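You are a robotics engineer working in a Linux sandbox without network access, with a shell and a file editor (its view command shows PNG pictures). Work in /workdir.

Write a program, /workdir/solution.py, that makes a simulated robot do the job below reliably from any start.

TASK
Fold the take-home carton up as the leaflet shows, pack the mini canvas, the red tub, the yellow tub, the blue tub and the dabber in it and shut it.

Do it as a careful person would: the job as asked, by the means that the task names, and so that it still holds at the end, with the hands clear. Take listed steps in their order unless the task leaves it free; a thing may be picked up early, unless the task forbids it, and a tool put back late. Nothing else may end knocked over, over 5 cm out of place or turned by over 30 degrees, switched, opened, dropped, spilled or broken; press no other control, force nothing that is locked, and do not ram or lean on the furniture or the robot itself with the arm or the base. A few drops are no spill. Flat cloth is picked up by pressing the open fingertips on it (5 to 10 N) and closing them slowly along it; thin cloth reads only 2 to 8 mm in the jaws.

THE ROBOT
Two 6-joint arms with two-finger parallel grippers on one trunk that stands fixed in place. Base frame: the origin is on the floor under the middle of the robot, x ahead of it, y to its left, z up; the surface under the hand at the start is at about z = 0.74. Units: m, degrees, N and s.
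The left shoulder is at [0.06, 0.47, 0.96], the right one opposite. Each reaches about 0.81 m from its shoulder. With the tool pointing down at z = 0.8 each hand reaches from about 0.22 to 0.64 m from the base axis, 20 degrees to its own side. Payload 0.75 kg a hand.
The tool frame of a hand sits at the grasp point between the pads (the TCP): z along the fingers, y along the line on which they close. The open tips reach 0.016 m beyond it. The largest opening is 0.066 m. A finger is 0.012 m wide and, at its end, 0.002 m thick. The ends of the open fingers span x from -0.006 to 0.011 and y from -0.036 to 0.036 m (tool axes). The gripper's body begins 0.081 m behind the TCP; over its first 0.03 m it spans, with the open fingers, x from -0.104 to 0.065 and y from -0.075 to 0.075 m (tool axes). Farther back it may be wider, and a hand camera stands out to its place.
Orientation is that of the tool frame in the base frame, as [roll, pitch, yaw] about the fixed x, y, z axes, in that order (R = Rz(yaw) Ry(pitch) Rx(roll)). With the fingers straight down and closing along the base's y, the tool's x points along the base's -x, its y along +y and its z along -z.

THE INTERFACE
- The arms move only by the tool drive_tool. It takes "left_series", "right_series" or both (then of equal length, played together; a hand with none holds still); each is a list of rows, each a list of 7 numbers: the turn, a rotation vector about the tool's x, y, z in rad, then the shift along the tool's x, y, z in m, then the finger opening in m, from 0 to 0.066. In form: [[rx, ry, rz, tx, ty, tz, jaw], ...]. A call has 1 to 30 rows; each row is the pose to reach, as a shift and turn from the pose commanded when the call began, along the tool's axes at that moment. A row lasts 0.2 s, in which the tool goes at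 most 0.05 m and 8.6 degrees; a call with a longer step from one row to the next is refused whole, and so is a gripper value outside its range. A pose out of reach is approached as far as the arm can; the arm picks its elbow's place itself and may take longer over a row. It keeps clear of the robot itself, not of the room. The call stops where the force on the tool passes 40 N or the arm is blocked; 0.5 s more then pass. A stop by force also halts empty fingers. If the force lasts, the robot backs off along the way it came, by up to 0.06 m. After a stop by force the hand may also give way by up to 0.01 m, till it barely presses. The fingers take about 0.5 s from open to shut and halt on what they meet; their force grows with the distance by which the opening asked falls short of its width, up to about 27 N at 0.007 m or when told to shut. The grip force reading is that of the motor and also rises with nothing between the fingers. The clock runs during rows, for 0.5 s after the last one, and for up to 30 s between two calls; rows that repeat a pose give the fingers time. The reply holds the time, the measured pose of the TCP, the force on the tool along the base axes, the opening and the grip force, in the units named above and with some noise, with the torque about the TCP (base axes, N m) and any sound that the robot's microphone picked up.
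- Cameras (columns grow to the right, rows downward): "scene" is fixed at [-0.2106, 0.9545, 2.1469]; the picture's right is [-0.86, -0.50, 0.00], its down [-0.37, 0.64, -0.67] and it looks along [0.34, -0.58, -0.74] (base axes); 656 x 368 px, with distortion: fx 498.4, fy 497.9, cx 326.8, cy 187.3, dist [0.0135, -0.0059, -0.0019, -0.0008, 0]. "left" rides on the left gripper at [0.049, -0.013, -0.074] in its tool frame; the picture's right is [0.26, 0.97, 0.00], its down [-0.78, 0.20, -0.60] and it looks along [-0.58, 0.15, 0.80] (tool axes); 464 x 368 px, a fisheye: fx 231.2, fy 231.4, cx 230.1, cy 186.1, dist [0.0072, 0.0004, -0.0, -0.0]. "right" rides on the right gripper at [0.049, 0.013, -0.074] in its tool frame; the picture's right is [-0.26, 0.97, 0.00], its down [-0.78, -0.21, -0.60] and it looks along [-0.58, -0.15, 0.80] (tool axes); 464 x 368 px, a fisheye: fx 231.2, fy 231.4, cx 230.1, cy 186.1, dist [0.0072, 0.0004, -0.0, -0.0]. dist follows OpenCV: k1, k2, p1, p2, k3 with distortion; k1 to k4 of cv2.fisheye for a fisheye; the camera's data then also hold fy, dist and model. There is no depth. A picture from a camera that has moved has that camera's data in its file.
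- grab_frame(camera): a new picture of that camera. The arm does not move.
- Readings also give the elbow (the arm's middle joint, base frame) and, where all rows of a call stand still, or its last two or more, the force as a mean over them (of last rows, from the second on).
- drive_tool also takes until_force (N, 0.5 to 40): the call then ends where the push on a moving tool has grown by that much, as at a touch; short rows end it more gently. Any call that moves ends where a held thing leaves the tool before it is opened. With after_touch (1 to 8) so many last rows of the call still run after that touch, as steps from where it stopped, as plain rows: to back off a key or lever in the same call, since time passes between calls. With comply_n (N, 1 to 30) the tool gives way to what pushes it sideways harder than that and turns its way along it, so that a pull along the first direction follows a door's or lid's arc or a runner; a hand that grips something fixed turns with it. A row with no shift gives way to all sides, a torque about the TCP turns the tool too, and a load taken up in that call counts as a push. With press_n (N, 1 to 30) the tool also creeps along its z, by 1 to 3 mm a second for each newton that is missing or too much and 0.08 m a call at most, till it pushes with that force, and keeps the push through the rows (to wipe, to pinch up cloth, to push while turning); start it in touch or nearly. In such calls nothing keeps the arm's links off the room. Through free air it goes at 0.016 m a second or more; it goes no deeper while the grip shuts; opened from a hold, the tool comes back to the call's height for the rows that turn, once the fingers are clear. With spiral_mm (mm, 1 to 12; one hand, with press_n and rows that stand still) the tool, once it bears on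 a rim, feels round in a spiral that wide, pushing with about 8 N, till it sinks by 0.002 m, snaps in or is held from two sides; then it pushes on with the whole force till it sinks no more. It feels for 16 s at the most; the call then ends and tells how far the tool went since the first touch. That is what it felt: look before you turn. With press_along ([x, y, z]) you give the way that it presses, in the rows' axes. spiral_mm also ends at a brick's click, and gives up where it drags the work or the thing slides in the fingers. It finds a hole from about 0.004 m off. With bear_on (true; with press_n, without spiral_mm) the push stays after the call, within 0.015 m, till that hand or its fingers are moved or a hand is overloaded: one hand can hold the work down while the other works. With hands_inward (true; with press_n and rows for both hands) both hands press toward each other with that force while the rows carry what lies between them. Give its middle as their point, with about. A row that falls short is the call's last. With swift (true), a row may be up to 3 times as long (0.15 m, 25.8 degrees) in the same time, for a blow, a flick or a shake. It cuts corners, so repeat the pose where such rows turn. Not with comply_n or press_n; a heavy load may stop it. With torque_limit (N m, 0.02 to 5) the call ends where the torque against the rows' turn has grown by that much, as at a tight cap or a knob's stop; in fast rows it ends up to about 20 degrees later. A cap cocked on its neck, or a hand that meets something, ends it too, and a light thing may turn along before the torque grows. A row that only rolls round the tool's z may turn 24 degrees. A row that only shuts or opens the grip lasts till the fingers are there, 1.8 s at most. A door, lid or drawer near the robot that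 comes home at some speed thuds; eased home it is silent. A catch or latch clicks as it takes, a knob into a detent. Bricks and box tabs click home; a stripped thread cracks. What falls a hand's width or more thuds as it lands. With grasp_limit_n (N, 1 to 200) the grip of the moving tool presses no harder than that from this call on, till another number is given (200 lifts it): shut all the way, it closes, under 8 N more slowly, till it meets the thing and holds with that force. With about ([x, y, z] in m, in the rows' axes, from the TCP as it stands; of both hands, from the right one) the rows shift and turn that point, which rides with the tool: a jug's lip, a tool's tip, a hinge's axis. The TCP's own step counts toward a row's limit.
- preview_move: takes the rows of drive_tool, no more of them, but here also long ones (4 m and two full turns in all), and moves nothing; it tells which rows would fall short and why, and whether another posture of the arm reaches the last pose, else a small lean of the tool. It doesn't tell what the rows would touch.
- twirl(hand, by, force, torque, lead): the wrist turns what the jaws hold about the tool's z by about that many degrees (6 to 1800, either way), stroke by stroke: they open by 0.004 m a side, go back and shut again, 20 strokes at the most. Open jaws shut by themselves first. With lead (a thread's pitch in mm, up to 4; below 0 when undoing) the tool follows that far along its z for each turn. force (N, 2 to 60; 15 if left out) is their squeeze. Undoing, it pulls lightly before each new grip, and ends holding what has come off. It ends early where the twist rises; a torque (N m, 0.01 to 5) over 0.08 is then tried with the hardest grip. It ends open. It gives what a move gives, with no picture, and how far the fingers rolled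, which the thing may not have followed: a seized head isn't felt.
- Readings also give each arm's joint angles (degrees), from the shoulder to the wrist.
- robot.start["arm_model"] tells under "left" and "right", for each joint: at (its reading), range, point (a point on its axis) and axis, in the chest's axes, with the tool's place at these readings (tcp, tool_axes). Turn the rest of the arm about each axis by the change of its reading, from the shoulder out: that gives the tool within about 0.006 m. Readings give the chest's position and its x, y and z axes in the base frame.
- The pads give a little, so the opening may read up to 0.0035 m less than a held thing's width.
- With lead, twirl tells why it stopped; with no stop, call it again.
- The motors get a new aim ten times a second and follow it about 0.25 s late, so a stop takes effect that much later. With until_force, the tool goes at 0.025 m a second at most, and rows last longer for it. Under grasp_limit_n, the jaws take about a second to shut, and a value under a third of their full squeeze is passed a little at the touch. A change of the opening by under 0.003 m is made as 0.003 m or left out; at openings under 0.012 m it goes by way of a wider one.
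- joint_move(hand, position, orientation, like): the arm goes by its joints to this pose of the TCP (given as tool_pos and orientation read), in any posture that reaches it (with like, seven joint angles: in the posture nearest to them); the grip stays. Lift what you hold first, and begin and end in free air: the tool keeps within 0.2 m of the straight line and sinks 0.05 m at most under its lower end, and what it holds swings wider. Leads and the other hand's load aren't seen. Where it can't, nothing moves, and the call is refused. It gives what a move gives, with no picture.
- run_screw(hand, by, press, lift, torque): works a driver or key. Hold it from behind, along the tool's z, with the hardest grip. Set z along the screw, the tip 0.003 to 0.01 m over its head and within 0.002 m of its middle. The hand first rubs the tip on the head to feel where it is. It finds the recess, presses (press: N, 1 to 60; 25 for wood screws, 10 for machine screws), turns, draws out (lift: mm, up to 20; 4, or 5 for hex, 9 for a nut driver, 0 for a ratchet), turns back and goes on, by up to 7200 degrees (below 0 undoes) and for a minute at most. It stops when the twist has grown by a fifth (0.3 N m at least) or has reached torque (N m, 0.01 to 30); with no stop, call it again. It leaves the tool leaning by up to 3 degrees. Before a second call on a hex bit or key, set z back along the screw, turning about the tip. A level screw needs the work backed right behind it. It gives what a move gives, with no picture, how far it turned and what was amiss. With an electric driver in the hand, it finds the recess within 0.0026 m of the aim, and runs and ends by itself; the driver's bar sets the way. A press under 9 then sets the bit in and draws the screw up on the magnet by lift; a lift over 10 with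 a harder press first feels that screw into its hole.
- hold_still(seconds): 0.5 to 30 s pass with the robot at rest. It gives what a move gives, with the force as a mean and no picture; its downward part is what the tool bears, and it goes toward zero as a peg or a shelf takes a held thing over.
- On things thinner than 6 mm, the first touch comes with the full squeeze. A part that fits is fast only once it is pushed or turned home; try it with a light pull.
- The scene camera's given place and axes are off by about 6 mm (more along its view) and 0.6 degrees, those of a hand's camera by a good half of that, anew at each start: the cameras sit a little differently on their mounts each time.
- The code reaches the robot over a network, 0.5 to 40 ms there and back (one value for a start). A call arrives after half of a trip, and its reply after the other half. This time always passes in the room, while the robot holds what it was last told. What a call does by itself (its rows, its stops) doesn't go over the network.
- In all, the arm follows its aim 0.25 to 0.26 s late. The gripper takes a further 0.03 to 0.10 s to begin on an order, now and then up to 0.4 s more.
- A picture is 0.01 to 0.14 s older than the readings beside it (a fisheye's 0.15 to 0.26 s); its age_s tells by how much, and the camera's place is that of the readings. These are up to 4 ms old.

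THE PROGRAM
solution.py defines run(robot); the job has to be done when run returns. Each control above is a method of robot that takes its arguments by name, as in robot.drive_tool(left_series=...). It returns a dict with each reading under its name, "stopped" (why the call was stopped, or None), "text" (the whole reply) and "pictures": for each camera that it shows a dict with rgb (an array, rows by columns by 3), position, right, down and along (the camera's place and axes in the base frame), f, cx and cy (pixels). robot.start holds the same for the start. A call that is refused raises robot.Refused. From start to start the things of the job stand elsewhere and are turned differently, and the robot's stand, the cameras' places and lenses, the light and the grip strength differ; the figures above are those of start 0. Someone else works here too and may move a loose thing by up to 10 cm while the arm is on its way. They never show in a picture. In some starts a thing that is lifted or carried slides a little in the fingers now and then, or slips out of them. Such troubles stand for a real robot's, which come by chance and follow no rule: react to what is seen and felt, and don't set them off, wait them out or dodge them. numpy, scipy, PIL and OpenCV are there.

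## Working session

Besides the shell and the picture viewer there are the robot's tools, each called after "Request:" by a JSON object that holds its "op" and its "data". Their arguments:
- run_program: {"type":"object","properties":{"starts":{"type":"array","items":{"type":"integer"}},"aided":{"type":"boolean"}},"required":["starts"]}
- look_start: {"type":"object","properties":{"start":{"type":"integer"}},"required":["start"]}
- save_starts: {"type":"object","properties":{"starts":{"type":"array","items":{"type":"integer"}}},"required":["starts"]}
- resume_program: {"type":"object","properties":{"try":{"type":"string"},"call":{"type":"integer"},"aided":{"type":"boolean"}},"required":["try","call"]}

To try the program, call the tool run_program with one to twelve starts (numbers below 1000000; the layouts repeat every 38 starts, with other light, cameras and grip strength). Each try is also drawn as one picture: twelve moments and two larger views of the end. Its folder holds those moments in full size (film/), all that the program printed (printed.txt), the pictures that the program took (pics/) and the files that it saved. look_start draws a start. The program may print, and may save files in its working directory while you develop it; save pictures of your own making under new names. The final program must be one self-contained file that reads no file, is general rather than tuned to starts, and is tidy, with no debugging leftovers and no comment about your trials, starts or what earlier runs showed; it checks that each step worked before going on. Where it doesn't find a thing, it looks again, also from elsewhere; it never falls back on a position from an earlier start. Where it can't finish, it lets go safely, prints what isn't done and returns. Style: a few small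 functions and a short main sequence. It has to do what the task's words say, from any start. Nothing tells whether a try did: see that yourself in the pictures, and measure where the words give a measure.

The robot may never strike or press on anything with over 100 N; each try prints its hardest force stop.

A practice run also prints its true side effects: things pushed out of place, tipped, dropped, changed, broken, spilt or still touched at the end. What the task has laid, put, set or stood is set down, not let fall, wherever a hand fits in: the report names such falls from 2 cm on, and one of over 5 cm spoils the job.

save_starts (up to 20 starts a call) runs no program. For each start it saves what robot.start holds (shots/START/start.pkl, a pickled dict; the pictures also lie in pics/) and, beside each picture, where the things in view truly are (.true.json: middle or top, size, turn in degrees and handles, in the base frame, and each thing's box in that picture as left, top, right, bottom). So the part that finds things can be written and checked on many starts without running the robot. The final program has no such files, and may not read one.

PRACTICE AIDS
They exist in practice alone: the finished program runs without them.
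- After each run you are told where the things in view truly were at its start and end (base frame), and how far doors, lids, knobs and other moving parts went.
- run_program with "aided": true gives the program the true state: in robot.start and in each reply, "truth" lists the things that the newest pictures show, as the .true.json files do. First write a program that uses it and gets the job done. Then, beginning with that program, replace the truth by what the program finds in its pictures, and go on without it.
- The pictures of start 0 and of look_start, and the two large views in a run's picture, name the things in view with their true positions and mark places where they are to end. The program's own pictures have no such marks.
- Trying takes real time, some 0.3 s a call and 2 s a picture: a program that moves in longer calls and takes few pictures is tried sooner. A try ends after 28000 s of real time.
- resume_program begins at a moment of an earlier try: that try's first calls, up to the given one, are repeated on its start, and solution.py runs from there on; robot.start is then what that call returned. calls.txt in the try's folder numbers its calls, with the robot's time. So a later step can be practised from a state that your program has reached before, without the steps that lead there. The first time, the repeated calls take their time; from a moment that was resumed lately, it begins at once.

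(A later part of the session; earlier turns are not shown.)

Request:
{"op": "run_program", "data": {"starts": [210,211,212,213,214,215,216,217,218,219,220,221]}}

```text
start 210: the program ran to its end; ended at 891 s after 698 calls; force stops 0; side effects: none; picture: runs/069_start210/film.png
truly, at the start (base frame, m): take-home carton middle [0.429, -0.052, 0.741], turned -5.0 degrees; mini canvas middle [0.413, -0.37, 0.754], turned 53.0 degrees; take-home carton inside top [0.429, -0.05, 0.743], turned -5.0 degrees; red tub middle [0.611, 0.451, 0.756], turned 101.0 degrees; yellow tub middle [0.54, 0.437, 0.756], turned 141.0 degrees; blue tub middle [0.469, 0.423, 0.756], turned -179.0 degrees; dabber middle [0.502, -0.443, 0.754], turned 143.0 degrees; take-home carton left lid wing middle [0.346, 0.196, 0.741], turned to 0.0 degrees (shut 90.0, open 0.0); take-home carton left side middle [0.314, -0.041, 0.741], turned to 0.0 degrees (shut 90.0, open 0.0); take-home carton lid flap middle [0.461, 0.294, 0.741], turned to 0.0 degrees (shut 90.0, open 0.0); take-home carton lid middle [0.451, 0.183, 0.741], turned to 0.0 degrees (shut 90.0, open 0.0); take-home carton left front ear middle [0.303, -0.163, 0.741], turned to -0.0 degrees (shut 90.0, open 0.0); take-home carton front wall middle [0.418, -0.172, 0.741], turned to -0.0 degrees (shut 90.0, open 0.0); take-home carton wall top middle [0.416, -0.199, 0.741], turned to -0.0 degrees (shut 90.0, open 0.0); take-home carton inner wall middle [0.413, -0.226, 0.741], turned to 0.0 degrees (shut 90.0, open 0.0); take-home carton left back ear middle [0.325, 0.078, 0.741], turned to 0.0 degrees (shut 90.0, open 0.0)
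truly, at the end (base frame, m): take-home carton middle [0.366, -0.086, 0.741], turned 0.0 degrees; take-home carton inside top [0.366, -0.084, 0.743], turned 0.0 degrees; take-home carton wall top middle [0.367, -0.18, 0.79], turned to 82.0 degrees (shut 90.0, open 0.0); take-home carton front wall middle [0.367, -0.183, 0.766], turned to 89.5 degrees (shut 90.0, open 0.0); take-home carton inner wall middle [0.367, -0.176, 0.767], turned to 97.0 degrees (shut 90.0, open 0.0); take-home carton lid flap middle [0.367, -0.171, 0.77], turned to 87.2 degrees (shut 90.0, open 0.0); canvas board middle [0.463, -0.408, 0.749], turned 53.0 degrees; take-home carton lid middle [0.366, -0.079, 0.79], turned to 92.4 degrees (shut 90.0, open 0.0); tub board middle [0.534, 0.426, 0.749], turned 100.0 degrees; take-home carton left lid wing middle [0.281, -0.083, 0.771], turned to 94.9 degrees (shut 90.0, open 0.0); take-home carton left side middle [0.275, -0.087, 0.766], turned to 89.5 degrees (shut 90.0, open 0.0); take-home carton right side middle [0.458, -0.086, 0.766], turned to 89.5 degrees (shut 90.0, open 0.0); take-home carton back wall middle [0.366, 0.012, 0.766], turned to 87.5 degrees (shut 90.0, open 0.0); take-home carton left back ear middle [0.301, 0.006, 0.766], turned to 90.8 degrees (shut 90.0, open 0.0)
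truly, parts that move: take-home carton left lid wing turns from 90 (shut) to 0 (open) degrees: 0 at the start, -0.1 to 172 on the way, 94.9 at the end; take-home carton left side turns from 90 (shut) to 0 (open) degrees: 0 at the start, 0 to 140.3 on the way, 89.5 at the end; take-home carton lid flap turns from 90 (shut) to 0 (open) degrees: 0 at the start, 0 to 123.1 on the way, 87.2 at the end; take-home carton lid turns from 90 (shut) to 0 (open) degrees: 0 at the start, -2 to 92.4 on the way, 92.4 at the end; take-home carton left front ear turns from 90 (shut) to 0 (open) degrees: -0 at the start, -12 to 136.9 on the way, 89.6 at the end; take-home carton front wall turns from 90 (shut) to 0 (open) degrees: -0 at the start, -0 to 94 on the way, 89.5 at the end; take-home carton wall top turns from 90 (shut) to 0 (open) degrees: -0 at the start, -0 to 105.6 on the way, 82 at the end; take-home carton inner wall turns from 90 (shut) to 0 (open) degrees: 0 at the start, -1.4 to 106.8 on the way, 97 at the end

start 211: the program ran to its end; ended at 850 s after 662 calls; force stops 0; side effects: none; picture: runs/069_start211/film.png
truly, at the start (base frame, m): take-home carton middle [0.452, -0.026, 0.741], turned 20.0 degrees; mini canvas middle [0.459, -0.328, 0.754], turned 89.0 degrees; take-home carton inside top [0.451, -0.025, 0.743], turned 20.0 degrees; red tub middle [0.628, 0.44, 0.756], turned 90.0 degrees; yellow tub middle [0.556, 0.44, 0.756], turned 130.0 degrees; blue tub middle [0.484, 0.44, 0.756], turned 170.0 degrees; dabber middle [0.574, -0.336, 0.754], turned 179.0 degrees; take-home carton left side middle [0.343, -0.066, 0.741], turned to 0.0 degrees (shut 90.0, open 0.0); take-home carton left front ear middle [0.386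, -0.181, 0.741], turned to -0.0 degrees (shut 90.0, open 0.0); take-home carton left back ear middle [0.302, 0.047, 0.741], turned to 0.0 degrees (shut 90.0, open 0.0); take-home carton front wall middle [0.493, -0.14, 0.741], turned to -0.0 degrees (shut 90.0, open 0.0); take-home carton back wall middle [0.41, 0.087, 0.741], turned to -0.0 degrees (shut 90.0, open 0.0); take-home carton wall top middle [0.503, -0.165, 0.741], turned to -0.0 degrees (shut 90.0, open 0.0); take-home carton inner wall middle [0.512, -0.191, 0.741], turned to -0.0 degrees (shut 90.0, open 0.0); take-home carton lid middle [0.37, 0.195, 0.741], turned to -0.0 degrees (shut 90.0, open 0.0); take-home carton lid flap middle [0.332, 0.3, 0.741], turned to 0.0 degrees (shut 90.0, open 0.0)
truly, at the end (base frame, m): take-home carton inside top [0.406, -0.085, 0.743], turned 1.0 degrees; take-home carton wall top middle [0.408, -0.18, 0.79], turned to 80.7 degrees (shut 90.0, open 0.0); take-home carton front wall middle [0.408, -0.183, 0.766], turned to 89.5 degrees (shut 90.0, open 0.0); take-home carton inner wall middle [0.408, -0.176, 0.767], turned to 98.3 degrees (shut 90.0, open 0.0); canvas board middle [0.52, -0.337, 0.749], turned 91.0 degrees; tub board middle [0.548, 0.432, 0.749], turned 90.0 degrees; take-home carton left side middle [0.314, -0.089, 0.766], turned to 89.6 degrees (shut 90.0, open 0.0); take-home carton left lid wing middle [0.32, -0.084, 0.767], turned to 95.3 degrees (shut 90.0, open 0.0); take-home carton lid middle [0.405, -0.08, 0.786], turned to 94.5 degrees (shut 90.0, open 0.0); take-home carton right side middle [0.497, -0.084, 0.766], turned to 89.6 degrees (shut 90.0, open 0.0); take-home carton left back ear middle [0.339, 0.005, 0.766], turned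 to 89.5 degrees (shut 90.0, open 0.0); take-home carton back wall middle [0.403, 0.011, 0.766], turned to 87.5 degrees (shut 90.0, open 0.0)
truly, parts that move: take-home carton left side turns from 90 (shut) to 0 (open) degrees: 0 at the start, -0.6 to 141 on the way, 89.6 at the end; take-home carton left front ear turns from 90 (shut) to 0 (open) degrees: -0 at the start, -13.6 to 138.5 on the way, 89.6 at the end; take-home carton left back ear turns from 90 (shut) to 0 (open) degrees: 0 at the start, -13.5 to 172 on the way, 89.5 at the end; take-home carton front wall turns from 90 (shut) to 0 (open) degrees: -0 at the start, -0 to 91.2 on the way, 89.5 at the end; take-home carton back wall turns from 90 (shut) to 0 (open) degrees: -0 at the start, -1.1 to 90.8 on the way, 87.5 at the end; take-home carton wall top turns from 90 (shut) to 0 (open) degrees: -0 at the start, -0 to 106.6 on the way, 80.7 at the end; take-home carton inner wall turns from 90 (shut) to 0 (open) degrees: -0 at the start, -0 to 104.9 on the way, 98.3 at the end; take-home carton lid turns from 90 (shut) to 0 (open) degrees: -0 at the start, -2.1 to 94.6 on the way, 94.5 at the end

start 212: the program ran to its end; ended at 899 s after 691 calls; force stops 0; side effects: none; picture: runs/069_start212/film.png
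truly, at the start (base frame, m): take-home carton middle [0.404, -0.064, 0.741], turned 19.0 degrees; mini canvas middle [0.486, -0.349, 0.754], turned -74.0 degrees; take-home carton inside top [0.403, -0.062, 0.743], turned 19.0 degrees; red tub middle [0.47, 0.486, 0.756], turned -145.0 degrees; yellow tub middle [0.511, 0.427, 0.756], turned -105.0 degrees; blue tub middle [0.552, 0.368, 0.756], turned -65.0 degrees; dabber middle [0.374, -0.376, 0.754], turned 16.0 degrees; take-home carton left side middle [0.295, -0.102, 0.741], turned to 0.0 degrees (shut 90.0, open 0.0); take-home carton right lid wing middle [0.425, 0.197, 0.741], turned to 0.0 degrees (shut 90.0, open 0.0); take-home carton lid middle [0.326, 0.159, 0.741], turned to -0.0 degrees (shut 90.0, open 0.0); take-home carton left back ear middle [0.255, 0.012, 0.741], turned to 0.0 degrees (shut 90.0, open 0.0); take-home carton back wall middle [0.364, 0.05, 0.741], turned to -0.0 degrees (shut 90.0, open 0.0); take-home carton left front ear middle [0.335, -0.217, 0.741], turned to -0.0 degrees (shut 90.0, open 0.0); take-home carton front wall middle [0.444, -0.178, 0.741], turned to -0.0 degrees (shut 90.0, open 0.0); take-home carton right back ear middle [0.473, 0.088, 0.741], turned to 0.0 degrees (shut 90.0, open 0.0); take-home carton lid flap middle [0.289, 0.264, 0.741], turned to 0.0 degrees (shut 90.0, open 0.0)
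truly, at the end (base frame, m): take-home carton middle [0.379, -0.089, 0.741], turned 2.0 degrees; take-home carton inside top [0.379, -0.087, 0.743], turned 2.0 degrees; take-home carton wall top middle [0.382, -0.182, 0.79], turned to 79.7 degrees (shut 90.0, open 0.0); canvas board middle [0.428, -0.366, 0.749], turned -74.0 degrees; take-home carton front wall middle [0.382, -0.185, 0.766], turned to 89.5 degrees (shut 90.0, open 0.0); take-home carton inner wall middle [0.382, -0.178, 0.767], turned to 99.3 degrees (shut 90.0, open 0.0); tub board middle [0.522, 0.425, 0.749], turned -145.0 degrees; take-home carton lid middle [0.378, -0.082, 0.786], turned to 94.5 degrees (shut 90.0, open 0.0); take-home carton left side middle [0.287, -0.092, 0.766], turned to 89.6 degrees (shut 90.0, open 0.0); take-home carton left lid wing middle [0.293, -0.087, 0.767], turned to 94.7 degrees (shut 90.0, open 0.0); take-home carton right side middle [0.47, -0.085, 0.766], turned to 89.6 degrees (shut 90.0, open 0.0); take-home carton back wall middle [0.375, 0.009, 0.766], turned to 87.5 degrees (shut 90.0, open 0.0); take-home carton left back ear middle [0.311, 0.002, 0.766], turned to 89.6 degrees (shut 90.0, open 0.0)
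truly, parts that move: take-home carton left side turns from 90 (shut) to 0 (open) degrees: 0 at the start, 0 to 141 on the way, 89.6 at the end; take-home carton right lid wing turns from 90 (shut) to 0 (open) degrees: 0 at the start, 0 to 172 on the way, 96.3 at the end; take-home carton lid turns from 90 (shut) to 0 (open) degrees: -0 at the start, -2.1 to 94.5 on the way, 94.5 at the end; take-home carton left back ear turns from 90 (shut) to 0 (open) degrees: 0 at the start, -13.4 to 172 on the way, 89.6 at the end; take-home carton back wall turns from 90 (shut) to 0 (open) degrees: -0 at the start, -1.1 to 90.8 on the way, 87.5 at the end; take-home carton left front ear turns from 90 (shut) to 0 (open) degrees: -0 at the start, -13.4 to 137.2 on the way, 89.6 at the end; take-home carton front wall turns from 90 (shut) to 0 (open) degrees: -0 at the start, -0 to 91.5 on the way, 89.5 at the end; take-home carton right back ear turns from 90 (shut) to 0 (open) degrees: 0 at the start, -9.1 to 172 on the way, 89.5 at the end

start 213: the program ran to its end; ended at 1003 s after 731 calls; force stops 0; side effects: none; picture: runs/069_start213/film.png
truly, at the start (base frame, m): take-home carton middle [0.453, -0.007, 0.741], turned -7.0 degrees; mini canvas middle [0.618, -0.324, 0.754], turned -107.0 degrees; take-home carton inside top [0.453, -0.006, 0.743], turned -7.0 degrees; red tub middle [0.546, 0.577, 0.756], turned 175.0 degrees; yellow tub middle [0.54, 0.505, 0.756], turned -145.0 degrees; blue tub middle [0.534, 0.434, 0.756], turned -105.0 degrees; dabber middle [0.51, -0.286, 0.754], turned -17.0 degrees; take-home carton left side middle [0.338, 0.006, 0.741], turned to 0.0 degrees (shut 90.0, open 0.0); take-home carton left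 front ear middle [0.324, -0.115, 0.741], turned to -0.0 degrees (shut 90.0, open 0.0); take-home carton front wall middle [0.439, -0.127, 0.741], turned to -0.0 degrees (shut 90.0, open 0.0); take-home carton wall top middle [0.435, -0.154, 0.741], turned to -0.0 degrees (shut 90.0, open 0.0); take-home carton left back ear middle [0.353, 0.126, 0.741], turned to 0.0 degrees (shut 90.0, open 0.0); take-home carton inner wall middle [0.432, -0.181, 0.741], turned to 0.0 degrees (shut 90.0, open 0.0); take-home carton left lid wing middle [0.376, 0.243, 0.741], turned to 0.0 degrees (shut 90.0, open 0.0); take-home carton back wall middle [0.467, 0.113, 0.741], turned to -0.0 degrees (shut 90.0, open 0.0); take-home carton right side middle [0.568, -0.021, 0.741], turned to 0.0 degrees (shut 90.0, open 0.0)
truly, at the end (base frame, m): take-home carton inside top [0.412, -0.098, 0.743], turned 2.0 degrees; take-home carton left front ear middle [0.352, -0.195, 0.766], turned to 89.6 degrees (shut 90.0, open 0.0); take-home carton wall top middle [0.414, -0.193, 0.79], turned to 81.3 degrees (shut 90.0, open 0.0); take-home carton front wall middle [0.414, -0.196, 0.766], turned to 89.5 degrees (shut 90.0, open 0.0); take-home carton inner wall middle [0.414, -0.189, 0.767], turned to 97.7 degrees (shut 90.0, open 0.0); take-home carton left side middle [0.32, -0.102, 0.766], turned to 89.5 degrees (shut 90.0, open 0.0); take-home carton left lid wing middle [0.326, -0.098, 0.767], turned to 94.3 degrees (shut 90.0, open 0.0); take-home carton lid middle [0.411, -0.093, 0.786], turned to 93.7 degrees (shut 90.0, open 0.0); canvas board middle [0.574, -0.318, 0.749], turned -106.0 degrees; tub board middle [0.547, 0.497, 0.749], turned 175.0 degrees; take-home carton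 right side middle [0.503, -0.097, 0.766], turned to 89.5 degrees (shut 90.0, open 0.0); take-home carton left back ear middle [0.344, -0.008, 0.766], turned to 90.7 degrees (shut 90.0, open 0.0); take-home carton back wall middle [0.409, -0.002, 0.766], turned to 88.3 degrees (shut 90.0, open 0.0)
truly, parts that move: take-home carton left side turns from 90 (shut) to 0 (open) degrees: 0 at the start, -0.2 to 139.5 on the way, 89.5 at the end; take-home carton left front ear turns from 90 (shut) to 0 (open) degrees: -0 at the start, -10.4 to 155.7 on the way, 89.6 at the end; take-home carton front wall turns from 90 (shut) to 0 (open) degrees: -0 at the start, -0.1 to 92.9 on the way, 89.5 at the end; take-home carton wall top turns from 90 (shut) to 0 (open) degrees: -0 at the start, -0 to 98.2 on the way, 81.3 at the end; take-home carton left back ear turns from 90 (shut) to 0 (open) degrees: 0 at the start, -10.4 to 172 on the way, 90.7 at the end; take-home carton inner wall turns from 90 (shut) to 0 (open) degrees: 0 at the start, 0 to 101.3 on the way, 97.7 at the end; take-home carton left lid wing turns from 90 (shut) to 0 (open) degrees: 0 at the start, -1.8 to 172 on the way, 94.3 at the end; take-home carton back wall turns from 90 (shut) to 0 (open) degrees: -0 at the start, -1.9 to 90.8 on the way, 88.3 at the end

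start 214: the program ran to its end; ended at 958 s after 726 calls; force stops 0; side effects: none; picture: runs/069_start214/film.png
truly, at the start (base frame, m): take-home carton middle [0.41, -0.134, 0.741], turned -1.0 degrees; mini canvas middle [0.522, -0.41, 0.754], turned -72.0 degrees; take-home carton inside top [0.41, -0.132, 0.743], turned -1.0 degrees; red tub middle [0.449, 0.459, 0.756], turned 145.0 degrees; yellow tub middle [0.408, 0.4, 0.756], turned -175.0 degrees; blue tub middle [0.366, 0.342, 0.756], turned -135.0 degrees; dabber middle [0.411, -0.441, 0.754], turned 18.0 degrees; take-home carton left side middle [0.294, -0.131, 0.741], turned to 0.0 degrees (shut 90.0, open 0.0); take-home carton left lid wing middle [0.31, 0.108, 0.741], turned to 0.0 degrees (shut 90.0, open 0.0); take-home carton left back ear middle [0.297, -0.011, 0.741], turned to 0.0 degrees (shut 90.0, open 0.0); take-home carton left front ear middle [0.291, -0.254, 0.741], turned to -0.0 degrees (shut 90.0, open 0.0); take-home carton back wall middle [0.413, -0.013, 0.741], turned to -0.0 degrees (shut 90.0, open 0.0); take-home carton lid middle [0.415, 0.102, 0.741], turned to 0.0 degrees (shut 90.0, open 0.0); take-home carton front wall middle [0.407, -0.255, 0.741], turned to -0.0 degrees (shut 90.0, open 0.0); take-home carton lid flap middle [0.418, 0.213, 0.741], turned to 0.0 degrees (shut 90.0, open 0.0); take-home carton wall top middle [0.406, -0.282, 0.741], turned to -0.0 degrees (shut 90.0, open 0.0)
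truly, at the end (base frame, m): take-home carton middle [0.38, -0.115, 0.741], turned 2.0 degrees; take-home carton inside top [0.379, -0.113, 0.743], turned 2.0 degrees; take-home carton wall top middle [0.383, -0.208, 0.79], turned to 80.9 degrees (shut 90.0, open 0.0); tub board middle [0.41, 0.391, 0.749], turned 145.0 degrees; take-home carton front wall middle [0.383, -0.212, 0.766], turned to 89.5 degrees (shut 90.0, open 0.0); take-home carton inner wall middle [0.383, -0.205, 0.767], turned to 98.2 degrees (shut 90.0, open 0.0); take-home carton lid flap middle [0.383, -0.2, 0.763], turned to 85.2 degrees (shut 90.0, open 0.0); canvas board middle [0.467, -0.433, 0.749], turned -70.0 degrees; take-home carton lid middle [0.379, -0.108, 0.786], turned to 94.5 degrees (shut 90.0, open 0.0); take-home carton left side middle [0.288, -0.119, 0.766], turned to 89.6 degrees (shut 90.0, open 0.0); take-home carton left lid wing middle [0.294, -0.114, 0.767], turned to 94.0 degrees (shut 90.0, open 0.0); take-home carton right side middle [0.471, -0.111, 0.766], turned to 89.6 degrees (shut 90.0, open 0.0); take-home carton left back ear middle [0.311, -0.024, 0.766], turned to 89.6 degrees (shut 90.0, open 0.0); take-home carton back wall middle [0.376, -0.017, 0.766], turned to 87.5 degrees (shut 90.0, open 0.0)
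truly, parts that move: take-home carton left side turns from 90 (shut) to 0 (open) degrees: 0 at the start, 0 to 141.7 on the way, 89.6 at the end; take-home carton left lid wing turns from 90 (shut) to 0 (open) degrees: 0 at the start, 0 to 172 on the way, 94 at the end; take-home carton left back ear turns from 90 (shut) to 0 (open) degrees: 0 at the start, -14.9 to 172 on the way, 89.6 at the end; take-home carton left front ear turns from 90 (shut) to 0 (open) degrees: -0 at the start, -14.9 to 136.5 on the way, 89.6 at the end; take-home carton back wall turns from 90 (shut) to 0 (open) degrees: -0 at the start, -0.6 to 90.9 on the way, 87.5 at the end; take-home carton lid turns from 90 (shut) to 0 (open) degrees: 0 at the start, -2.1 to 94.5 on the way, 94.5 at the end; take-home carton front wall turns from 90 (shut) to 0 (open) degrees: -0 at the start, -0 to 93.7 on the way, 89.5 at the end; take-home carton lid flap turns from 90 (shut) to 0 (open) degrees: 0 at the start, 0 to 120.1 on the way, 85.2 at the end

start 215: the program ran to its end; ended at 875 s after 693 calls; force stops 2, the hardest at 40 N; side effects: none; picture: runs/069_start215/film.png
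truly, at the start (base frame, m): take-home carton middle [0.485, -0.055, 0.741], turned 27.0 degrees; mini canvas middle [0.571, -0.366, 0.754], turned -96.0 degrees; take-home carton inside top [0.484, -0.053, 0.743], turned 27.0 degrees; red tub middle [0.496, 0.365, 0.756], turned -35.0 degrees; yellow tub middle [0.537, 0.425, 0.756], turned 5.0 degrees; blue tub middle [0.578, 0.484, 0.756], turned 45.0 degrees; dabber middle [0.457, -0.348, 0.754], turned -6.0 degrees; take-home carton left side middle [0.382, -0.107, 0.741], turned to 0.0 degrees (shut 90.0, open 0.0); take-home carton left back ear middle [0.328, 0.001, 0.741], turned to 0.0 degrees (shut 90.0, open 0.0); take-home carton lid middle [0.379, 0.156, 0.741], turned to 0.0 degrees (shut 90.0, open 0.0); take-home carton lid flap middle [0.329, 0.255, 0.741], turned to 0.0 degrees (shut 90.0, open 0.0); take-home carton right lid wing middle [0.472, 0.207, 0.741], turned to 0.0 degrees (shut 90.0, open 0.0); take-home carton left front ear middle [0.437, -0.216, 0.741], turned to -0.0 degrees (shut 90.0, open 0.0); take-home carton back wall middle [0.431, 0.053, 0.741], turned to -0.0 degrees (shut 90.0, open 0.0); take-home carton left lid wing middle [0.283, 0.111, 0.741], turned to 0.0 degrees (shut 90.0, open 0.0); take-home carton front wall middle [0.54, -0.163, 0.741], turned to -0.0 degrees (shut 90.0, open 0.0)
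truly, at the end (base frame, m): take-home carton middle [0.373, -0.099, 0.741], turned 0.0 degrees; take-home carton inside top [0.373, -0.097, 0.743], turned 0.0 degrees; take-home carton wall top middle [0.372, -0.192, 0.79], turned to 81.9 degrees (shut 90.0, open 0.0); take-home carton front wall middle [0.372, -0.195, 0.766], turned to 89.5 degrees (shut 90.0, open 0.0); take-home carton inner wall middle [0.372, -0.188, 0.767], turned to 97.1 degrees (shut 90.0, open 0.0); canvas board middle [0.51, -0.363, 0.749], turned -95.0 degrees; take-home carton lid middle [0.373, -0.091, 0.786], turned to 94.5 degrees (shut 90.0, open 0.0); take-home carton left side middle [0.281, -0.098, 0.766], turned to 89.6 degrees (shut 90.0, open 0.0); take-home carton left lid wing middle [0.287, -0.094, 0.767], turned to 93.9 degrees (shut 90.0, open 0.0); tub board middle [0.535, 0.436, 0.749], turned -35.0 degrees; take-home carton right side middle [0.464, -0.099, 0.766], turned to 89.6 degrees (shut 90.0, open 0.0); take-home carton back wall middle [0.373, -0.001, 0.766], turned to 87.5 degrees (shut 90.0, open 0.0); take-home carton left back ear middle [0.309, -0.005, 0.766], turned to 89.5 degrees (shut 90.0, open 0.0)
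truly, parts that move: take-home carton left side turns from 90 (shut) to 0 (open) degrees: 0 at the start, 0 to 140.3 on the way, 89.6 at the end; take-home carton left back ear turns from 90 (shut) to 0 (open) degrees: 0 at the start, -12 to 172 on the way, 89.5 at the end; take-home carton lid turns from 90 (shut) to 0 (open) degrees: 0 at the start, -1.9 to 94.5 on the way, 94.5 at the end; take-home carton lid flap turns from 90 (shut) to 0 (open) degrees: 0 at the start, 0 to 116.1 on the way, 85.2 at the end; take-home carton right lid wing turns from 90 (shut) to 0 (open) degrees: 0 at the start, 0 to 172 on the way, 95.3 at the end; take-home carton left front ear turns from 90 (shut) to 0 (open) degrees: -0 at the start, -12 to 136.9 on the way, 89.6 at the end; take-home carton back wall turns from 90 (shut) to 0 (open) degrees: -0 at the start, -0.4 to 91 on the way, 87.5 at the end; take-home carton left lid wing turns from 90 (shut) to 0 (open) degrees: 0 at the start, 0 to 172 on the way, 93.9 at the end

start 216: the program ran to its end; ended at 882 s after 675 calls; force stops 0; side effects: none; picture: runs/069_start216/film.png
truly, at the start (base frame, m): take-home carton middle [0.457, -0.094, 0.741], turned -8.0 degrees; mini canvas middle [0.471, -0.387, 0.754], turned -104.0 degrees; take-home carton inside top [0.457, -0.093, 0.743], turned -8.0 degrees; red tub middle [0.431, 0.367, 0.756], turned -32.0 degrees; yellow tub middle [0.47, 0.428, 0.756], turned 8.0 degrees; blue tub middle [0.508, 0.489, 0.756], turned 48.0 degrees; dabber middle [0.36, -0.355, 0.754], turned -14.0 degrees; take-home carton left lid wing middle [0.386, 0.157, 0.741], turned to 0.0 degrees (shut 90.0, open 0.0); take-home carton lid middle [0.49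, 0.139, 0.741], turned to 0.0 degrees (shut 90.0, open 0.0); take-home carton left back ear middle [0.36, 0.041, 0.741], turned to 0.0 degrees (shut 90.0, open 0.0); take-home carton lid flap middle [0.506, 0.249, 0.741], turned to 0.0 degrees (shut 90.0, open 0.0); take-home carton back wall middle [0.474, 0.025, 0.741], turned to -0.0 degrees (shut 90.0, open 0.0); take-home carton left side middle [0.343, -0.078, 0.741], turned to 0.0 degrees (shut 90.0, open 0.0); take-home carton left front ear middle [0.326, -0.2, 0.741], turned to -0.0 degrees (shut 90.0, open 0.0); take-home carton right lid wing middle [0.595, 0.128, 0.741], turned to 0.0 degrees (shut 90.0, open 0.0); take-home carton front wall middle [0.44, -0.214, 0.741], turned to -0.0 degrees (shut 90.0, open 0.0)
truly, at the end (base frame, m): take-home carton middle [0.391, -0.085, 0.741], turned 1.0 degrees; take-home carton inside top [0.391, -0.084, 0.743], turned 1.0 degrees; canvas board middle [0.412, -0.373, 0.749], turned -104.0 degrees; take-home carton wall top middle [0.392, -0.179, 0.79], turned to 82.5 degrees (shut 90.0, open 0.0); take-home carton front wall middle [0.392, -0.182, 0.766], turned to 89.5 degrees (shut 90.0, open 0.0); take-home carton inner wall middle [0.392, -0.175, 0.767], turned to 96.6 degrees (shut 90.0, open 0.0); tub board middle [0.467, 0.44, 0.749], turned -32.0 degrees; take-home carton left side middle [0.3, -0.086, 0.766], turned to 89.6 degrees (shut 90.0, open 0.0); take-home carton lid middle [0.391, -0.078, 0.786], turned to 94.5 degrees (shut 90.0, open 0.0); take-home carton left lid wing middle [0.306, -0.082, 0.767], turned to 94.0 degrees (shut 90.0, open 0.0); take-home carton right side middle [0.483, -0.084, 0.766], turned to 89.6 degrees (shut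 90.0, open 0.0); take-home carton left back ear middle [0.326, 0.007, 0.766], turned to 89.7 degrees (shut 90.0, open 0.0); take-home carton back wall middle [0.39, 0.012, 0.766], turned to 87.5 degrees (shut 90.0, open 0.0)
truly, parts that move: take-home carton left lid wing turns from 90 (shut) to 0 (open) degrees: 0 at the start, 0 to 172 on the way, 94 at the end; take-home carton lid turns from 90 (shut) to 0 (open) degrees: 0 at the start, -2.1 to 94.5 on the way, 94.5 at the end; take-home carton left back ear turns from 90 (shut) to 0 (open) degrees: 0 at the start, -13.3 to 172 on the way, 89.7 at the end; take-home carton lid flap turns from 90 (shut) to 0 (open) degrees: 0 at the start, 0 to 124.8 on the way, 85.2 at the end; take-home carton back wall turns from 90 (shut) to 0 (open) degrees: -0 at the start, -1.3 to 90.9 on the way, 87.5 at the end; take-home carton left side turns from 90 (shut) to 0 (open) degrees: 0 at the start, 0 to 140.9 on the way, 89.6 at the end; take-home carton left front ear turns from 90 (shut) to 0 (open) degrees: -0 at the start, -13.3 to 139.6 on the way, 89.6 at the end; take-home carton right lid wing turns from 90 (shut) to 0 (open) degrees: 0 at the start, 0 to 172 on the way, 95.5 at the end

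start 217: the program ran to its end; ended at 864 s after 658 calls; force stops 0; side effects: none; picture: runs/069_start217/film.png
truly, at the start (base frame, m): take-home carton middle [0.366, -0.195, 0.741], turned -4.0 degrees; mini canvas middle [0.503, -0.476, 0.754], turned -76.0 degrees; take-home carton inside top [0.367, -0.193, 0.743], turned -4.0 degrees; red tub middle [0.413, 0.407, 0.756], turned -148.0 degrees; yellow tub middle [0.451, 0.346, 0.756], turned -108.0 degrees; blue tub middle [0.49, 0.285, 0.756], turned -68.0 degrees; dabber middle [0.39, -0.5, 0.754], turned 14.0 degrees; take-home carton front wall middle [0.358, -0.315, 0.741], turned to -0.0 degrees (shut 90.0, open 0.0); take-home carton left side middle [0.251, -0.187, 0.741], turned to 0.0 degrees (shut 90.0, open 0.0); take-home carton right side middle [0.482, -0.203, 0.741], turned to 0.0 degrees (shut 90.0, open 0.0); take-home carton left lid wing middle [0.278, 0.052, 0.741], turned to 0.0 degrees (shut 90.0, open 0.0); take-home carton wall top middle [0.356, -0.343, 0.741], turned to -0.0 degrees (shut 90.0, open 0.0); take-home carton back wall middle [0.375, -0.074, 0.741], turned to -0.0 degrees (shut 90.0, open 0.0); take-home carton left front ear middle [0.242, -0.309, 0.741], turned to -0.0 degrees (shut 90.0, open 0.0); take-home carton inner wall middle [0.354, -0.369, 0.741], turned to 0.0 degrees (shut 90.0, open 0.0); take-home carton right front ear middle [0.473, -0.325, 0.741], turned to -0.0 degrees (shut 90.0, open 0.0)
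truly, at the end (base frame, m): take-home carton inside top [0.392, -0.08, 0.743], turned 4.0 degrees; take-home carton wall top middle [0.398, -0.175, 0.79], turned to 81.1 degrees (shut 90.0, open 0.0); take-home carton left front ear middle [0.335, -0.179, 0.766], turned to 89.6 degrees (shut 90.0, open 0.0); take-home carton front wall middle [0.398, -0.178, 0.766], turned to 89.5 degrees (shut 90.0, open 0.0); take-home carton inner wall middle [0.397, -0.171, 0.767], turned to 97.9 degrees (shut 90.0, open 0.0); tub board middle [0.462, 0.343, 0.749], turned -148.0 degrees; canvas board middle [0.445, -0.491, 0.749], turned -76.0 degrees; take-home carton left side middle [0.3, -0.087, 0.766], turned to 89.6 degrees (shut 90.0, open 0.0); take-home carton left lid wing middle [0.306, -0.082, 0.767], turned to 95.4 degrees (shut 90.0, open 0.0); take-home carton lid middle [0.391, -0.074, 0.786], turned to 94.5 degrees (shut 90.0, open 0.0); take-home carton right side middle [0.483, -0.075, 0.766], turned to 89.6 degrees (shut 90.0, open 0.0); take-home carton back wall middle [0.385, 0.016, 0.766], turned to 87.5 degrees (shut 90.0, open 0.0); take-home carton left back ear middle [0.321, 0.008, 0.766], turned to 89.7 degrees (shut 90.0, open 0.0); carton leaflet middle [0.719, -0.149, 0.873], turned -97.0 degrees
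truly, parts that move: take-home carton front wall turns from 90 (shut) to 0 (open) degrees: -0 at the start, -0 to 91.7 on the way, 89.5 at the end; take-home carton left side turns from 90 (shut) to 0 (open) degrees: 0 at the start, 0 to 141.4 on the way, 89.6 at the end; take-home carton right side turns from 90 (shut) to 0 (open) degrees: 0 at the start, 0 to 142.4 on the way, 89.6 at the end; take-home carton left lid wing turns from 90 (shut) to 0 (open) degrees: 0 at the start, 0 to 172 on the way, 95.4 at the end; take-home carton wall top turns from 90 (shut) to 0 (open) degrees: -0 at the start, -0.6 to 103.6 on the way, 81.1 at the end; take-home carton back wall turns from 90 (shut) to 0 (open) degrees: -0 at the start, -1.6 to 90.8 on the way, 87.5 at the end; take-home carton left front ear turns from 90 (shut) to 0 (open) degrees: -0 at the start, -14.3 to 136.2 on the way, 89.6 at the end; take-home carton inner wall turns from 90 (shut) to 0 (open) degrees: 0 at the start, -0.6 to 108.9 on the way, 97.9 at the end

start 218: the program ran to its end; ended at 951 s after 737 calls; force stops 0; side effects: none; picture: runs/069_start218/film.png
truly, at the start (base frame, m): take-home carton middle [0.491, -0.017, 0.741], turned -10.0 degrees; mini canvas middle [0.537, -0.352, 0.754], turned -14.0 degrees; take-home carton inside top [0.491, -0.015, 0.743], turned -10.0 degrees; red tub middle [0.44, 0.443, 0.756], turned -104.0 degrees; yellow tub middle [0.51, 0.426, 0.756], turned -64.0 degrees; blue tub middle [0.58, 0.409, 0.756], turned -24.0 degrees; dabber middle [0.504, -0.462, 0.754], turned 76.0 degrees; take-home carton left lid wing middle [0.43, 0.238, 0.741], turned to 0.0 degrees (shut 90.0, open 0.0); take-home carton left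 back ear middle [0.399, 0.122, 0.741], turned to 0.0 degrees (shut 90.0, open 0.0); take-home carton lid middle [0.533, 0.216, 0.741], turned to 0.0 degrees (shut 90.0, open 0.0); take-home carton back wall middle [0.512, 0.102, 0.741], turned to -0.0 degrees (shut 90.0, open 0.0); take-home carton lid flap middle [0.553, 0.325, 0.741], turned to 0.0 degrees (shut 90.0, open 0.0); take-home carton left side middle [0.377, 0.004, 0.741], turned to 0.0 degrees (shut 90.0, open 0.0); take-home carton left front ear middle [0.355, -0.116, 0.741], turned to -0.0 degrees (shut 90.0, open 0.0); take-home carton right lid wing middle [0.638, 0.2, 0.741], turned to 0.0 degrees (shut 90.0, open 0.0); tub board middle [0.519, 0.432, 0.749], turned -104.0 degrees
truly, at the end (base frame, m): take-home carton inside top [0.429, -0.088, 0.743], turned 11.0 degrees; take-home carton wall top middle [0.448, -0.181, 0.79], turned to 80.4 degrees (shut 90.0, open 0.0); take-home carton front wall middle [0.448, -0.184, 0.766], turned to 89.5 degrees (shut 90.0, open 0.0); take-home carton inner wall middle [0.447, -0.177, 0.767], turned to 98.7 degrees (shut 90.0, open 0.0); take-home carton left side middle [0.34, -0.107, 0.766], turned to 89.5 degrees (shut 90.0, open 0.0); take-home carton left lid wing middle [0.345, -0.102, 0.767], turned to 94.3 degrees (shut 90.0, open 0.0); canvas board middle [0.525, -0.408, 0.749], turned -14.0 degrees; tub board middle [0.519, 0.432, 0.749], turned -104.0 degrees; take-home carton lid middle [0.428, -0.083, 0.786], turned to 93.6 degrees (shut 90.0, open 0.0); take-home carton left back ear middle [0.348, -0.011, 0.766], turned to 90.9 degrees (shut 90.0, open 0.0); take-home carton right side middle [0.519, -0.072, 0.766], turned to 89.5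 degrees (shut 90.0, open 0.0); take-home carton back wall middle [0.411, 0.006, 0.766], turned to 88.4 degrees (shut 90.0, open 0.0)
truly, parts that move: take-home carton left lid wing turns from 90 (shut) to 0 (open) degrees: 0 at the start, -1.1 to 172 on the way, 94.3 at the end; take-home carton left back ear turns from 90 (shut) to 0 (open) degrees: 0 at the start, -11.2 to 172 on the way, 90.9 at the end; take-home carton lid turns from 90 (shut) to 0 (open) degrees: 0 at the start, -2 to 93.6 on the way, 93.6 at the end; take-home carton back wall turns from 90 (shut) to 0 (open) degrees: -0 at the start, -1.2 to 90.8 on the way, 88.4 at the end; take-home carton lid flap turns from 90 (shut) to 0 (open) degrees: 0 at the start, 0 to 119.8 on the way, 86.3 at the end; take-home carton left side turns from 90 (shut) to 0 (open) degrees: 0 at the start, -0.3 to 139.9 on the way, 89.5 at the end; take-home carton left front ear turns from 90 (shut) to 0 (open) degrees: -0 at the start, -11.2 to 137.4 on the way, 89.6 at the end; take-home carton right lid wing turns from 90 (shut) to 0 (open) degrees: 0 at the start, 0 to 172 on the way, 95.4 at the end

start 219: the program ran to its end; ended at 868 s after 673 calls; force stops 0; side effects: none; picture: runs/069_start219/film.png
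truly, at the start (base frame, m): take-home carton middle [0.459, -0.059, 0.741], turned 15.0 degrees; mini canvas middle [0.522, -0.391, 0.754], turned -103.0 degrees; take-home carton inside top [0.459, -0.057, 0.743], turned 15.0 degrees; red tub middle [0.554, 0.377, 0.756], turned 70.0 degrees; yellow tub middle [0.487, 0.402, 0.756], turned 110.0 degrees; blue tub middle [0.419, 0.426, 0.756], turned 150.0 degrees; dabber middle [0.411, -0.361, 0.754], turned -13.0 degrees; take-home carton left side middle [0.348, -0.089, 0.741], turned to 0.0 degrees (shut 90.0, open 0.0); take-home carton left front ear middle [0.379, -0.207, 0.741], turned to -0.0 degrees (shut 90.0, open 0.0); take-home carton left back ear middle [0.317, 0.028, 0.741], turned to 0.0 degrees (shut 90.0, open 0.0); take-home carton front wall middle [0.49, -0.176, 0.741], turned to -0.0 degrees (shut 90.0, open 0.0); take-home carton wall top middle [0.497, -0.202, 0.741], turned to -0.0 degrees (shut 90.0, open 0.0); take-home carton back wall middle [0.429, 0.058, 0.741], turned to -0.0 degrees (shut 90.0, open 0.0); take-home carton inner wall middle [0.504, -0.228, 0.741], turned to 0.0 degrees (shut 90.0, open 0.0); take-home carton left lid wing middle [0.296, 0.146, 0.741], turned to 0.0 degrees (shut 90.0, open 0.0); take-home carton lid middle [0.399, 0.169, 0.741], turned to 0.0 degrees (shut 90.0, open 0.0)
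truly, at the end (base frame, m): take-home carton middle [0.387, -0.091, 0.741], turned 1.0 degrees; take-home carton inside top [0.387, -0.089, 0.743], turned 1.0 degrees; take-home carton wall top middle [0.39, -0.184, 0.79], turned to 80.6 degrees (shut 90.0, open 0.0); take-home carton front wall middle [0.39, -0.188, 0.766], turned to 89.5 degrees (shut 90.0, open 0.0); take-home carton inner wall middle [0.39, -0.181, 0.767], turned to 98.5 degrees (shut 90.0, open 0.0); canvas board middle [0.459, -0.391, 0.749], turned -96.0 degrees; tub board middle [0.476, 0.397, 0.749], turned 70.0 degrees; take-home carton left side middle [0.296, -0.093, 0.766], turned to 89.6 degrees (shut 90.0, open 0.0); take-home carton lid middle [0.387, -0.084, 0.786], turned to 94.5 degrees (shut 90.0, open 0.0); take-home carton left lid wing middle [0.302, -0.088, 0.767], turned to 94.3 degrees (shut 90.0, open 0.0); take-home carton right side middle [0.479, -0.089, 0.766], turned to 89.6 degrees (shut 90.0, open 0.0); take-home carton back wall middle [0.385, 0.007, 0.766], turned to 87.5 degrees (shut 90.0, open 0.0); take-home carton left back ear middle [0.321, 0.001, 0.766], turned to 89.6 degrees (shut 90.0, open 0.0)
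truly, parts that move: take-home carton left side turns from 90 (shut) to 0 (open) degrees: 0 at the start, 0 to 140.7 on the way, 89.6 at the end; take-home carton left front ear turns from 90 (shut) to 0 (open) degrees: -0 at the start, -13 to 136.9 on the way, 89.6 at the end; take-home carton left back ear turns from 90 (shut) to 0 (open) degrees: 0 at the start, -12.9 to 172 on the way, 89.6 at the end; take-home carton front wall turns from 90 (shut) to 0 (open) degrees: -0 at the start, -0 to 92.8 on the way, 89.5 at the end; take-home carton wall top turns from 90 (shut) to 0 (open) degrees: -0 at the start, -0 to 99.8 on the way, 80.6 at the end; take-home carton back wall turns from 90 (shut) to 0 (open) degrees: -0 at the start, -1.4 to 90.8 on the way, 87.5 at the end; take-home carton inner wall turns from 90 (shut) to 0 (open) degrees: 0 at the start, 0 to 108.9 on the way, 98.5 at the end; take-home carton left lid wing turns from 90 (shut) to 0 (open) degrees: 0 at the start, 0 to 172 on the way, 94.3 at the end

start 220: the program ran to its end; ended at 917 s after 742 calls; force stops 1, the hardest at 40 N; side effects: none; picture: runs/069_start220/film.png
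truly, at the start (base frame, m): take-home carton middle [0.386, -0.043, 0.741], turned -5.0 degrees; mini canvas middle [0.502, -0.42, 0.754], turned -55.0 degrees; take-home carton inside top [0.386, -0.041, 0.743], turned -5.0 degrees; red tub middle [0.538, 0.359, 0.756], turned 76.0 degrees; yellow tub middle [0.468, 0.377, 0.756], turned 116.0 degrees; blue tub middle [0.398, 0.395, 0.756], turned 156.0 degrees; dabber middle [0.405, -0.482, 0.754], turned 35.0 degrees; take-home carton left back ear middle [0.282, 0.088, 0.741], turned to 0.0 degrees (shut 90.0, open 0.0); take-home carton left lid wing middle [0.303, 0.206, 0.741], turned to 0.0 degrees (shut 90.0, open 0.0); take-home carton back wall middle [0.397, 0.078, 0.741], turned to -0.0 degrees (shut 90.0, open 0.0); take-home carton lid middle [0.408, 0.193, 0.741], turned to 0.0 degrees (shut 90.0, open 0.0); take-home carton left side middle [0.27, -0.032, 0.741], turned to 0.0 degrees (shut 90.0, open 0.0); take-home carton front wall middle [0.374, -0.163, 0.741], turned to -0.0 degrees (shut 90.0, open 0.0); take-home carton left front ear middle [0.259, -0.154, 0.741], turned to -0.0 degrees (shut 90.0, open 0.0); take-home carton wall top middle [0.372, -0.19, 0.741], turned to -0.0 degrees (shut 90.0, open 0.0); take-home carton inner wall middle [0.369, -0.217, 0.741], turned to 0.0 degrees (shut 90.0, open 0.0)
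truly, at the end (base frame, m): take-home carton middle [0.394, -0.097, 0.741], turned 4.0 degrees; take-home carton inside top [0.393, -0.095, 0.743], turned 4.0 degrees; take-home carton wall top middle [0.4, -0.19, 0.79], turned to 80.8 degrees (shut 90.0, open 0.0); take-home carton front wall middle [0.401, -0.194, 0.766], turned to 89.5 degrees (shut 90.0, open 0.0); take-home carton inner wall middle [0.4, -0.187, 0.767], turned to 98.2 degrees (shut 90.0, open 0.0); tub board middle [0.458, 0.373, 0.749], turned 76.0 degrees; canvas board middle [0.453, -0.454, 0.749], turned -55.0 degrees; take-home carton left side middle [0.302, -0.104, 0.766], turned to 89.6 degrees (shut 90.0, open 0.0); take-home carton left lid wing middle [0.308, -0.099, 0.767], turned to 94.3 degrees (shut 90.0, open 0.0); take-home carton lid middle [0.393, -0.091, 0.786], turned to 93.8 degrees (shut 90.0, open 0.0); take-home carton right side middle [0.485, -0.091, 0.766], turned to 89.6 degrees (shut 90.0, open 0.0); take-home carton left back ear middle [0.322, -0.009, 0.766], turned to 90.7 degrees (shut 90.0, open 0.0); take-home carton back wall middle [0.387, 0.0, 0.766], turned to 88.2 degrees (shut 90.0, open 0.0)
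truly, parts that move: take-home carton left back ear turns from 90 (shut) to 0 (open) degrees: 0 at the start, -13.7 to 172 on the way, 90.7 at the end; take-home carton left lid wing turns from 90 (shut) to 0 (open) degrees: 0 at the start, 0 to 172 on the way, 94.3 at the end; take-home carton back wall turns from 90 (shut) to 0 (open) degrees: -0 at the start, -0.5 to 90.8 on the way, 88.2 at the end; take-home carton lid turns from 90 (shut) to 0 (open) degrees: 0 at the start, -0.9 to 93.8 on the way, 93.8 at the end; take-home carton left side turns from 90 (shut) to 0 (open) degrees: 0 at the start, 0 to 141.1 on the way, 89.6 at the end; take-home carton front wall turns from 90 (shut) to 0 (open) degrees: -0 at the start, -0 to 94 on the way, 89.5 at the end; take-home carton left front ear turns from 90 (shut) to 0 (open) degrees: -0 at the start, -13.7 to 138.9 on the way, 89.6 at the end; take-home carton wall top turns from 90 (shut) to 0 (open) degrees: -0 at the start, -0.3 to 98.1 on the way, 80.8 at the end

start 221: the program ran to its end; ended at 928 s after 738 calls; force stops 1, the hardest at 40 N; side effects: none; picture: runs/069_start221/film.png
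truly, at the start (base frame, m): take-home carton middle [0.429, -0.099, 0.741], turned 9.0 degrees; mini canvas middle [0.341, -0.482, 0.754], turned 137.0 degrees; take-home carton inside top [0.429, -0.097, 0.743], turned 9.0 degrees; red tub middle [0.366, 0.455, 0.756], turned -146.0 degrees; yellow tub middle [0.406, 0.395, 0.756], turned -106.0 degrees; blue tub middle [0.446, 0.335, 0.756], turned -66.0 degrees; dabber middle [0.423, -0.401, 0.754], turned -133.0 degrees; take-home carton left lid wing middle [0.286, 0.12, 0.741], turned to 0.0 degrees (shut 90.0, open 0.0); take-home carton left side middle [0.315, -0.118, 0.741], turned to 0.0 degrees (shut 90.0, open 0.0); take-home carton left back ear middle [0.296, 0.001, 0.741], turned to 0.0 degrees (shut 90.0, open 0.0); take-home carton lid middle [0.391, 0.134, 0.741], turned to 0.0 degrees (shut 90.0, open 0.0); take-home carton left front ear middle [0.334, -0.239, 0.741], turned to -0.0 degrees (shut 90.0, open 0.0); take-home carton back wall middle [0.409, 0.02, 0.741], turned to -0.0 degrees (shut 90.0, open 0.0); take-home carton lid flap middle [0.373, 0.244, 0.741], turned to 0.0 degrees (shut 90.0, open 0.0); take-home carton front wall middle [0.448, -0.218, 0.741], turned to -0.0 degrees (shut 90.0, open 0.0); take-home carton right lid wing middle [0.495, 0.154, 0.741], turned to 0.0 degrees (shut 90.0, open 0.0)
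truly, at the end (base frame, m): take-home carton middle [0.389, -0.1, 0.741], turned 2.0 degrees; take-home carton inside top [0.389, -0.099, 0.743], turned 2.0 degrees; take-home carton wall top middle [0.391, -0.194, 0.79], turned to 80.4 degrees (shut 90.0, open 0.0); tub board middle [0.417, 0.393, 0.749], turned -146.0 degrees; take-home carton front wall middle [0.392, -0.197, 0.766], turned to 89.5 degrees (shut 90.0, open 0.0); canvas board middle [0.381, -0.436, 0.749], turned 137.0 degrees; take-home carton inner wall middle [0.391, -0.19, 0.767], turned to 98.6 degrees (shut 90.0, open 0.0); take-home carton left side middle [0.297, -0.103, 0.766], turned to 89.5 degrees (shut 90.0, open 0.0); take-home carton left lid wing middle [0.303, -0.099, 0.767], turned to 95.4 degrees (shut 90.0, open 0.0); take-home carton lid middle [0.388, -0.094, 0.786], turned to 93.4 degrees (shut 90.0, open 0.0); take-home carton right side middle [0.48, -0.098, 0.766], turned to 89.5 degrees (shut 90.0, open 0.0); take-home carton left back ear middle [0.321, -0.01, 0.766], turned to 91.3 degrees (shut 90.0, open 0.0); take-home carton back wall middle [0.386, -0.003, 0.766], turned to 88.6 degrees (shut 90.0, open 0.0)
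truly, parts that move: take-home carton left lid wing turns from 90 (shut) to 0 (open) degrees: 0 at the start, 0 to 172 on the way, 95.4 at the end; take-home carton left side turns from 90 (shut) to 0 (open) degrees: 0 at the start, 0 to 140.6 on the way, 89.5 at the end; take-home carton left back ear turns from 90 (shut) to 0 (open) degrees: 0 at the start, -12.7 to 172 on the way, 91.3 at the end; take-home carton lid turns from 90 (shut) to 0 (open) degrees: 0 at the start, -1.9 to 93.4 on the way, 93.4 at the end; take-home carton left front ear turns from 90 (shut) to 0 (open) degrees: -0 at the start, -12.7 to 135.9 on the way, 89.6 at the end; take-home carton back wall turns from 90 (shut) to 0 (open) degrees: -0 at the start, -0.4 to 90.8 on the way, 88.6 at the end; take-home carton lid flap turns from 90 (shut) to 0 (open) degrees: 0 at the start, 0 to 121.5 on the way, 86.5 at the end; take-home carton front wall turns from 90 (shut) to 0 (open) degrees: -0 at the start, -0 to 93.4 on the way, 89.5 at the end
```

```bash
cd /workdir; for d in runs/069_*; do echo $d $(wc -c < $d/printed.txt) $(ls $d/pics | wc -l); done; ls runs/069_start210 runs/069_start210/film; ls runs/069_start210/pics | tail -30; tail -5 runs/069_start210/calls.txt
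```

```text
runs/069_start210 0 350
runs/069_start211 0 328
runs/069_start212 0 340
runs/069_start213 0 368
runs/069_start214 0 364
runs/069_start215 0 342
runs/069_start216 0 340
runs/069_start217 0 330
runs/069_start218 0 366
runs/069_start219 0 336
runs/069_start220 0 352
runs/069_start221 0 358
runs/069_start210:
calls.txt
film
film.png
pics
printed.txt
solution.py

runs/069_start210/film:
00_0s.png
01_37s.png
02_71s.png
03_98s.png
04_140s.png
05_194s.png
06_294s.png
07_409s.png
08_567s.png
09_663s.png
10_779s.png
11_891s.png
693_left.json
693_left.png
699_left.json
699_left.png
701_right.json
701_right.png
703_right.json
703_right.png
710_left.json
710_left.png
711_right.json
711_right.png
717_right.json
717_right.png
719_right.json
719_right.png
720_left.json
720_left.png
733_left.json
733_left.png
734_right.json
734_right.png
742_left.json
742_left.png
743_right.json
743_right.png
750_left.json
750_left.png
751_right.json
751_right.png
694 886.1 s drive_tool
695 887.2 s drive_tool
696 887.5 s grab_frame
697 887.5 s grab_frame
698 890.6 s drive_tool
```

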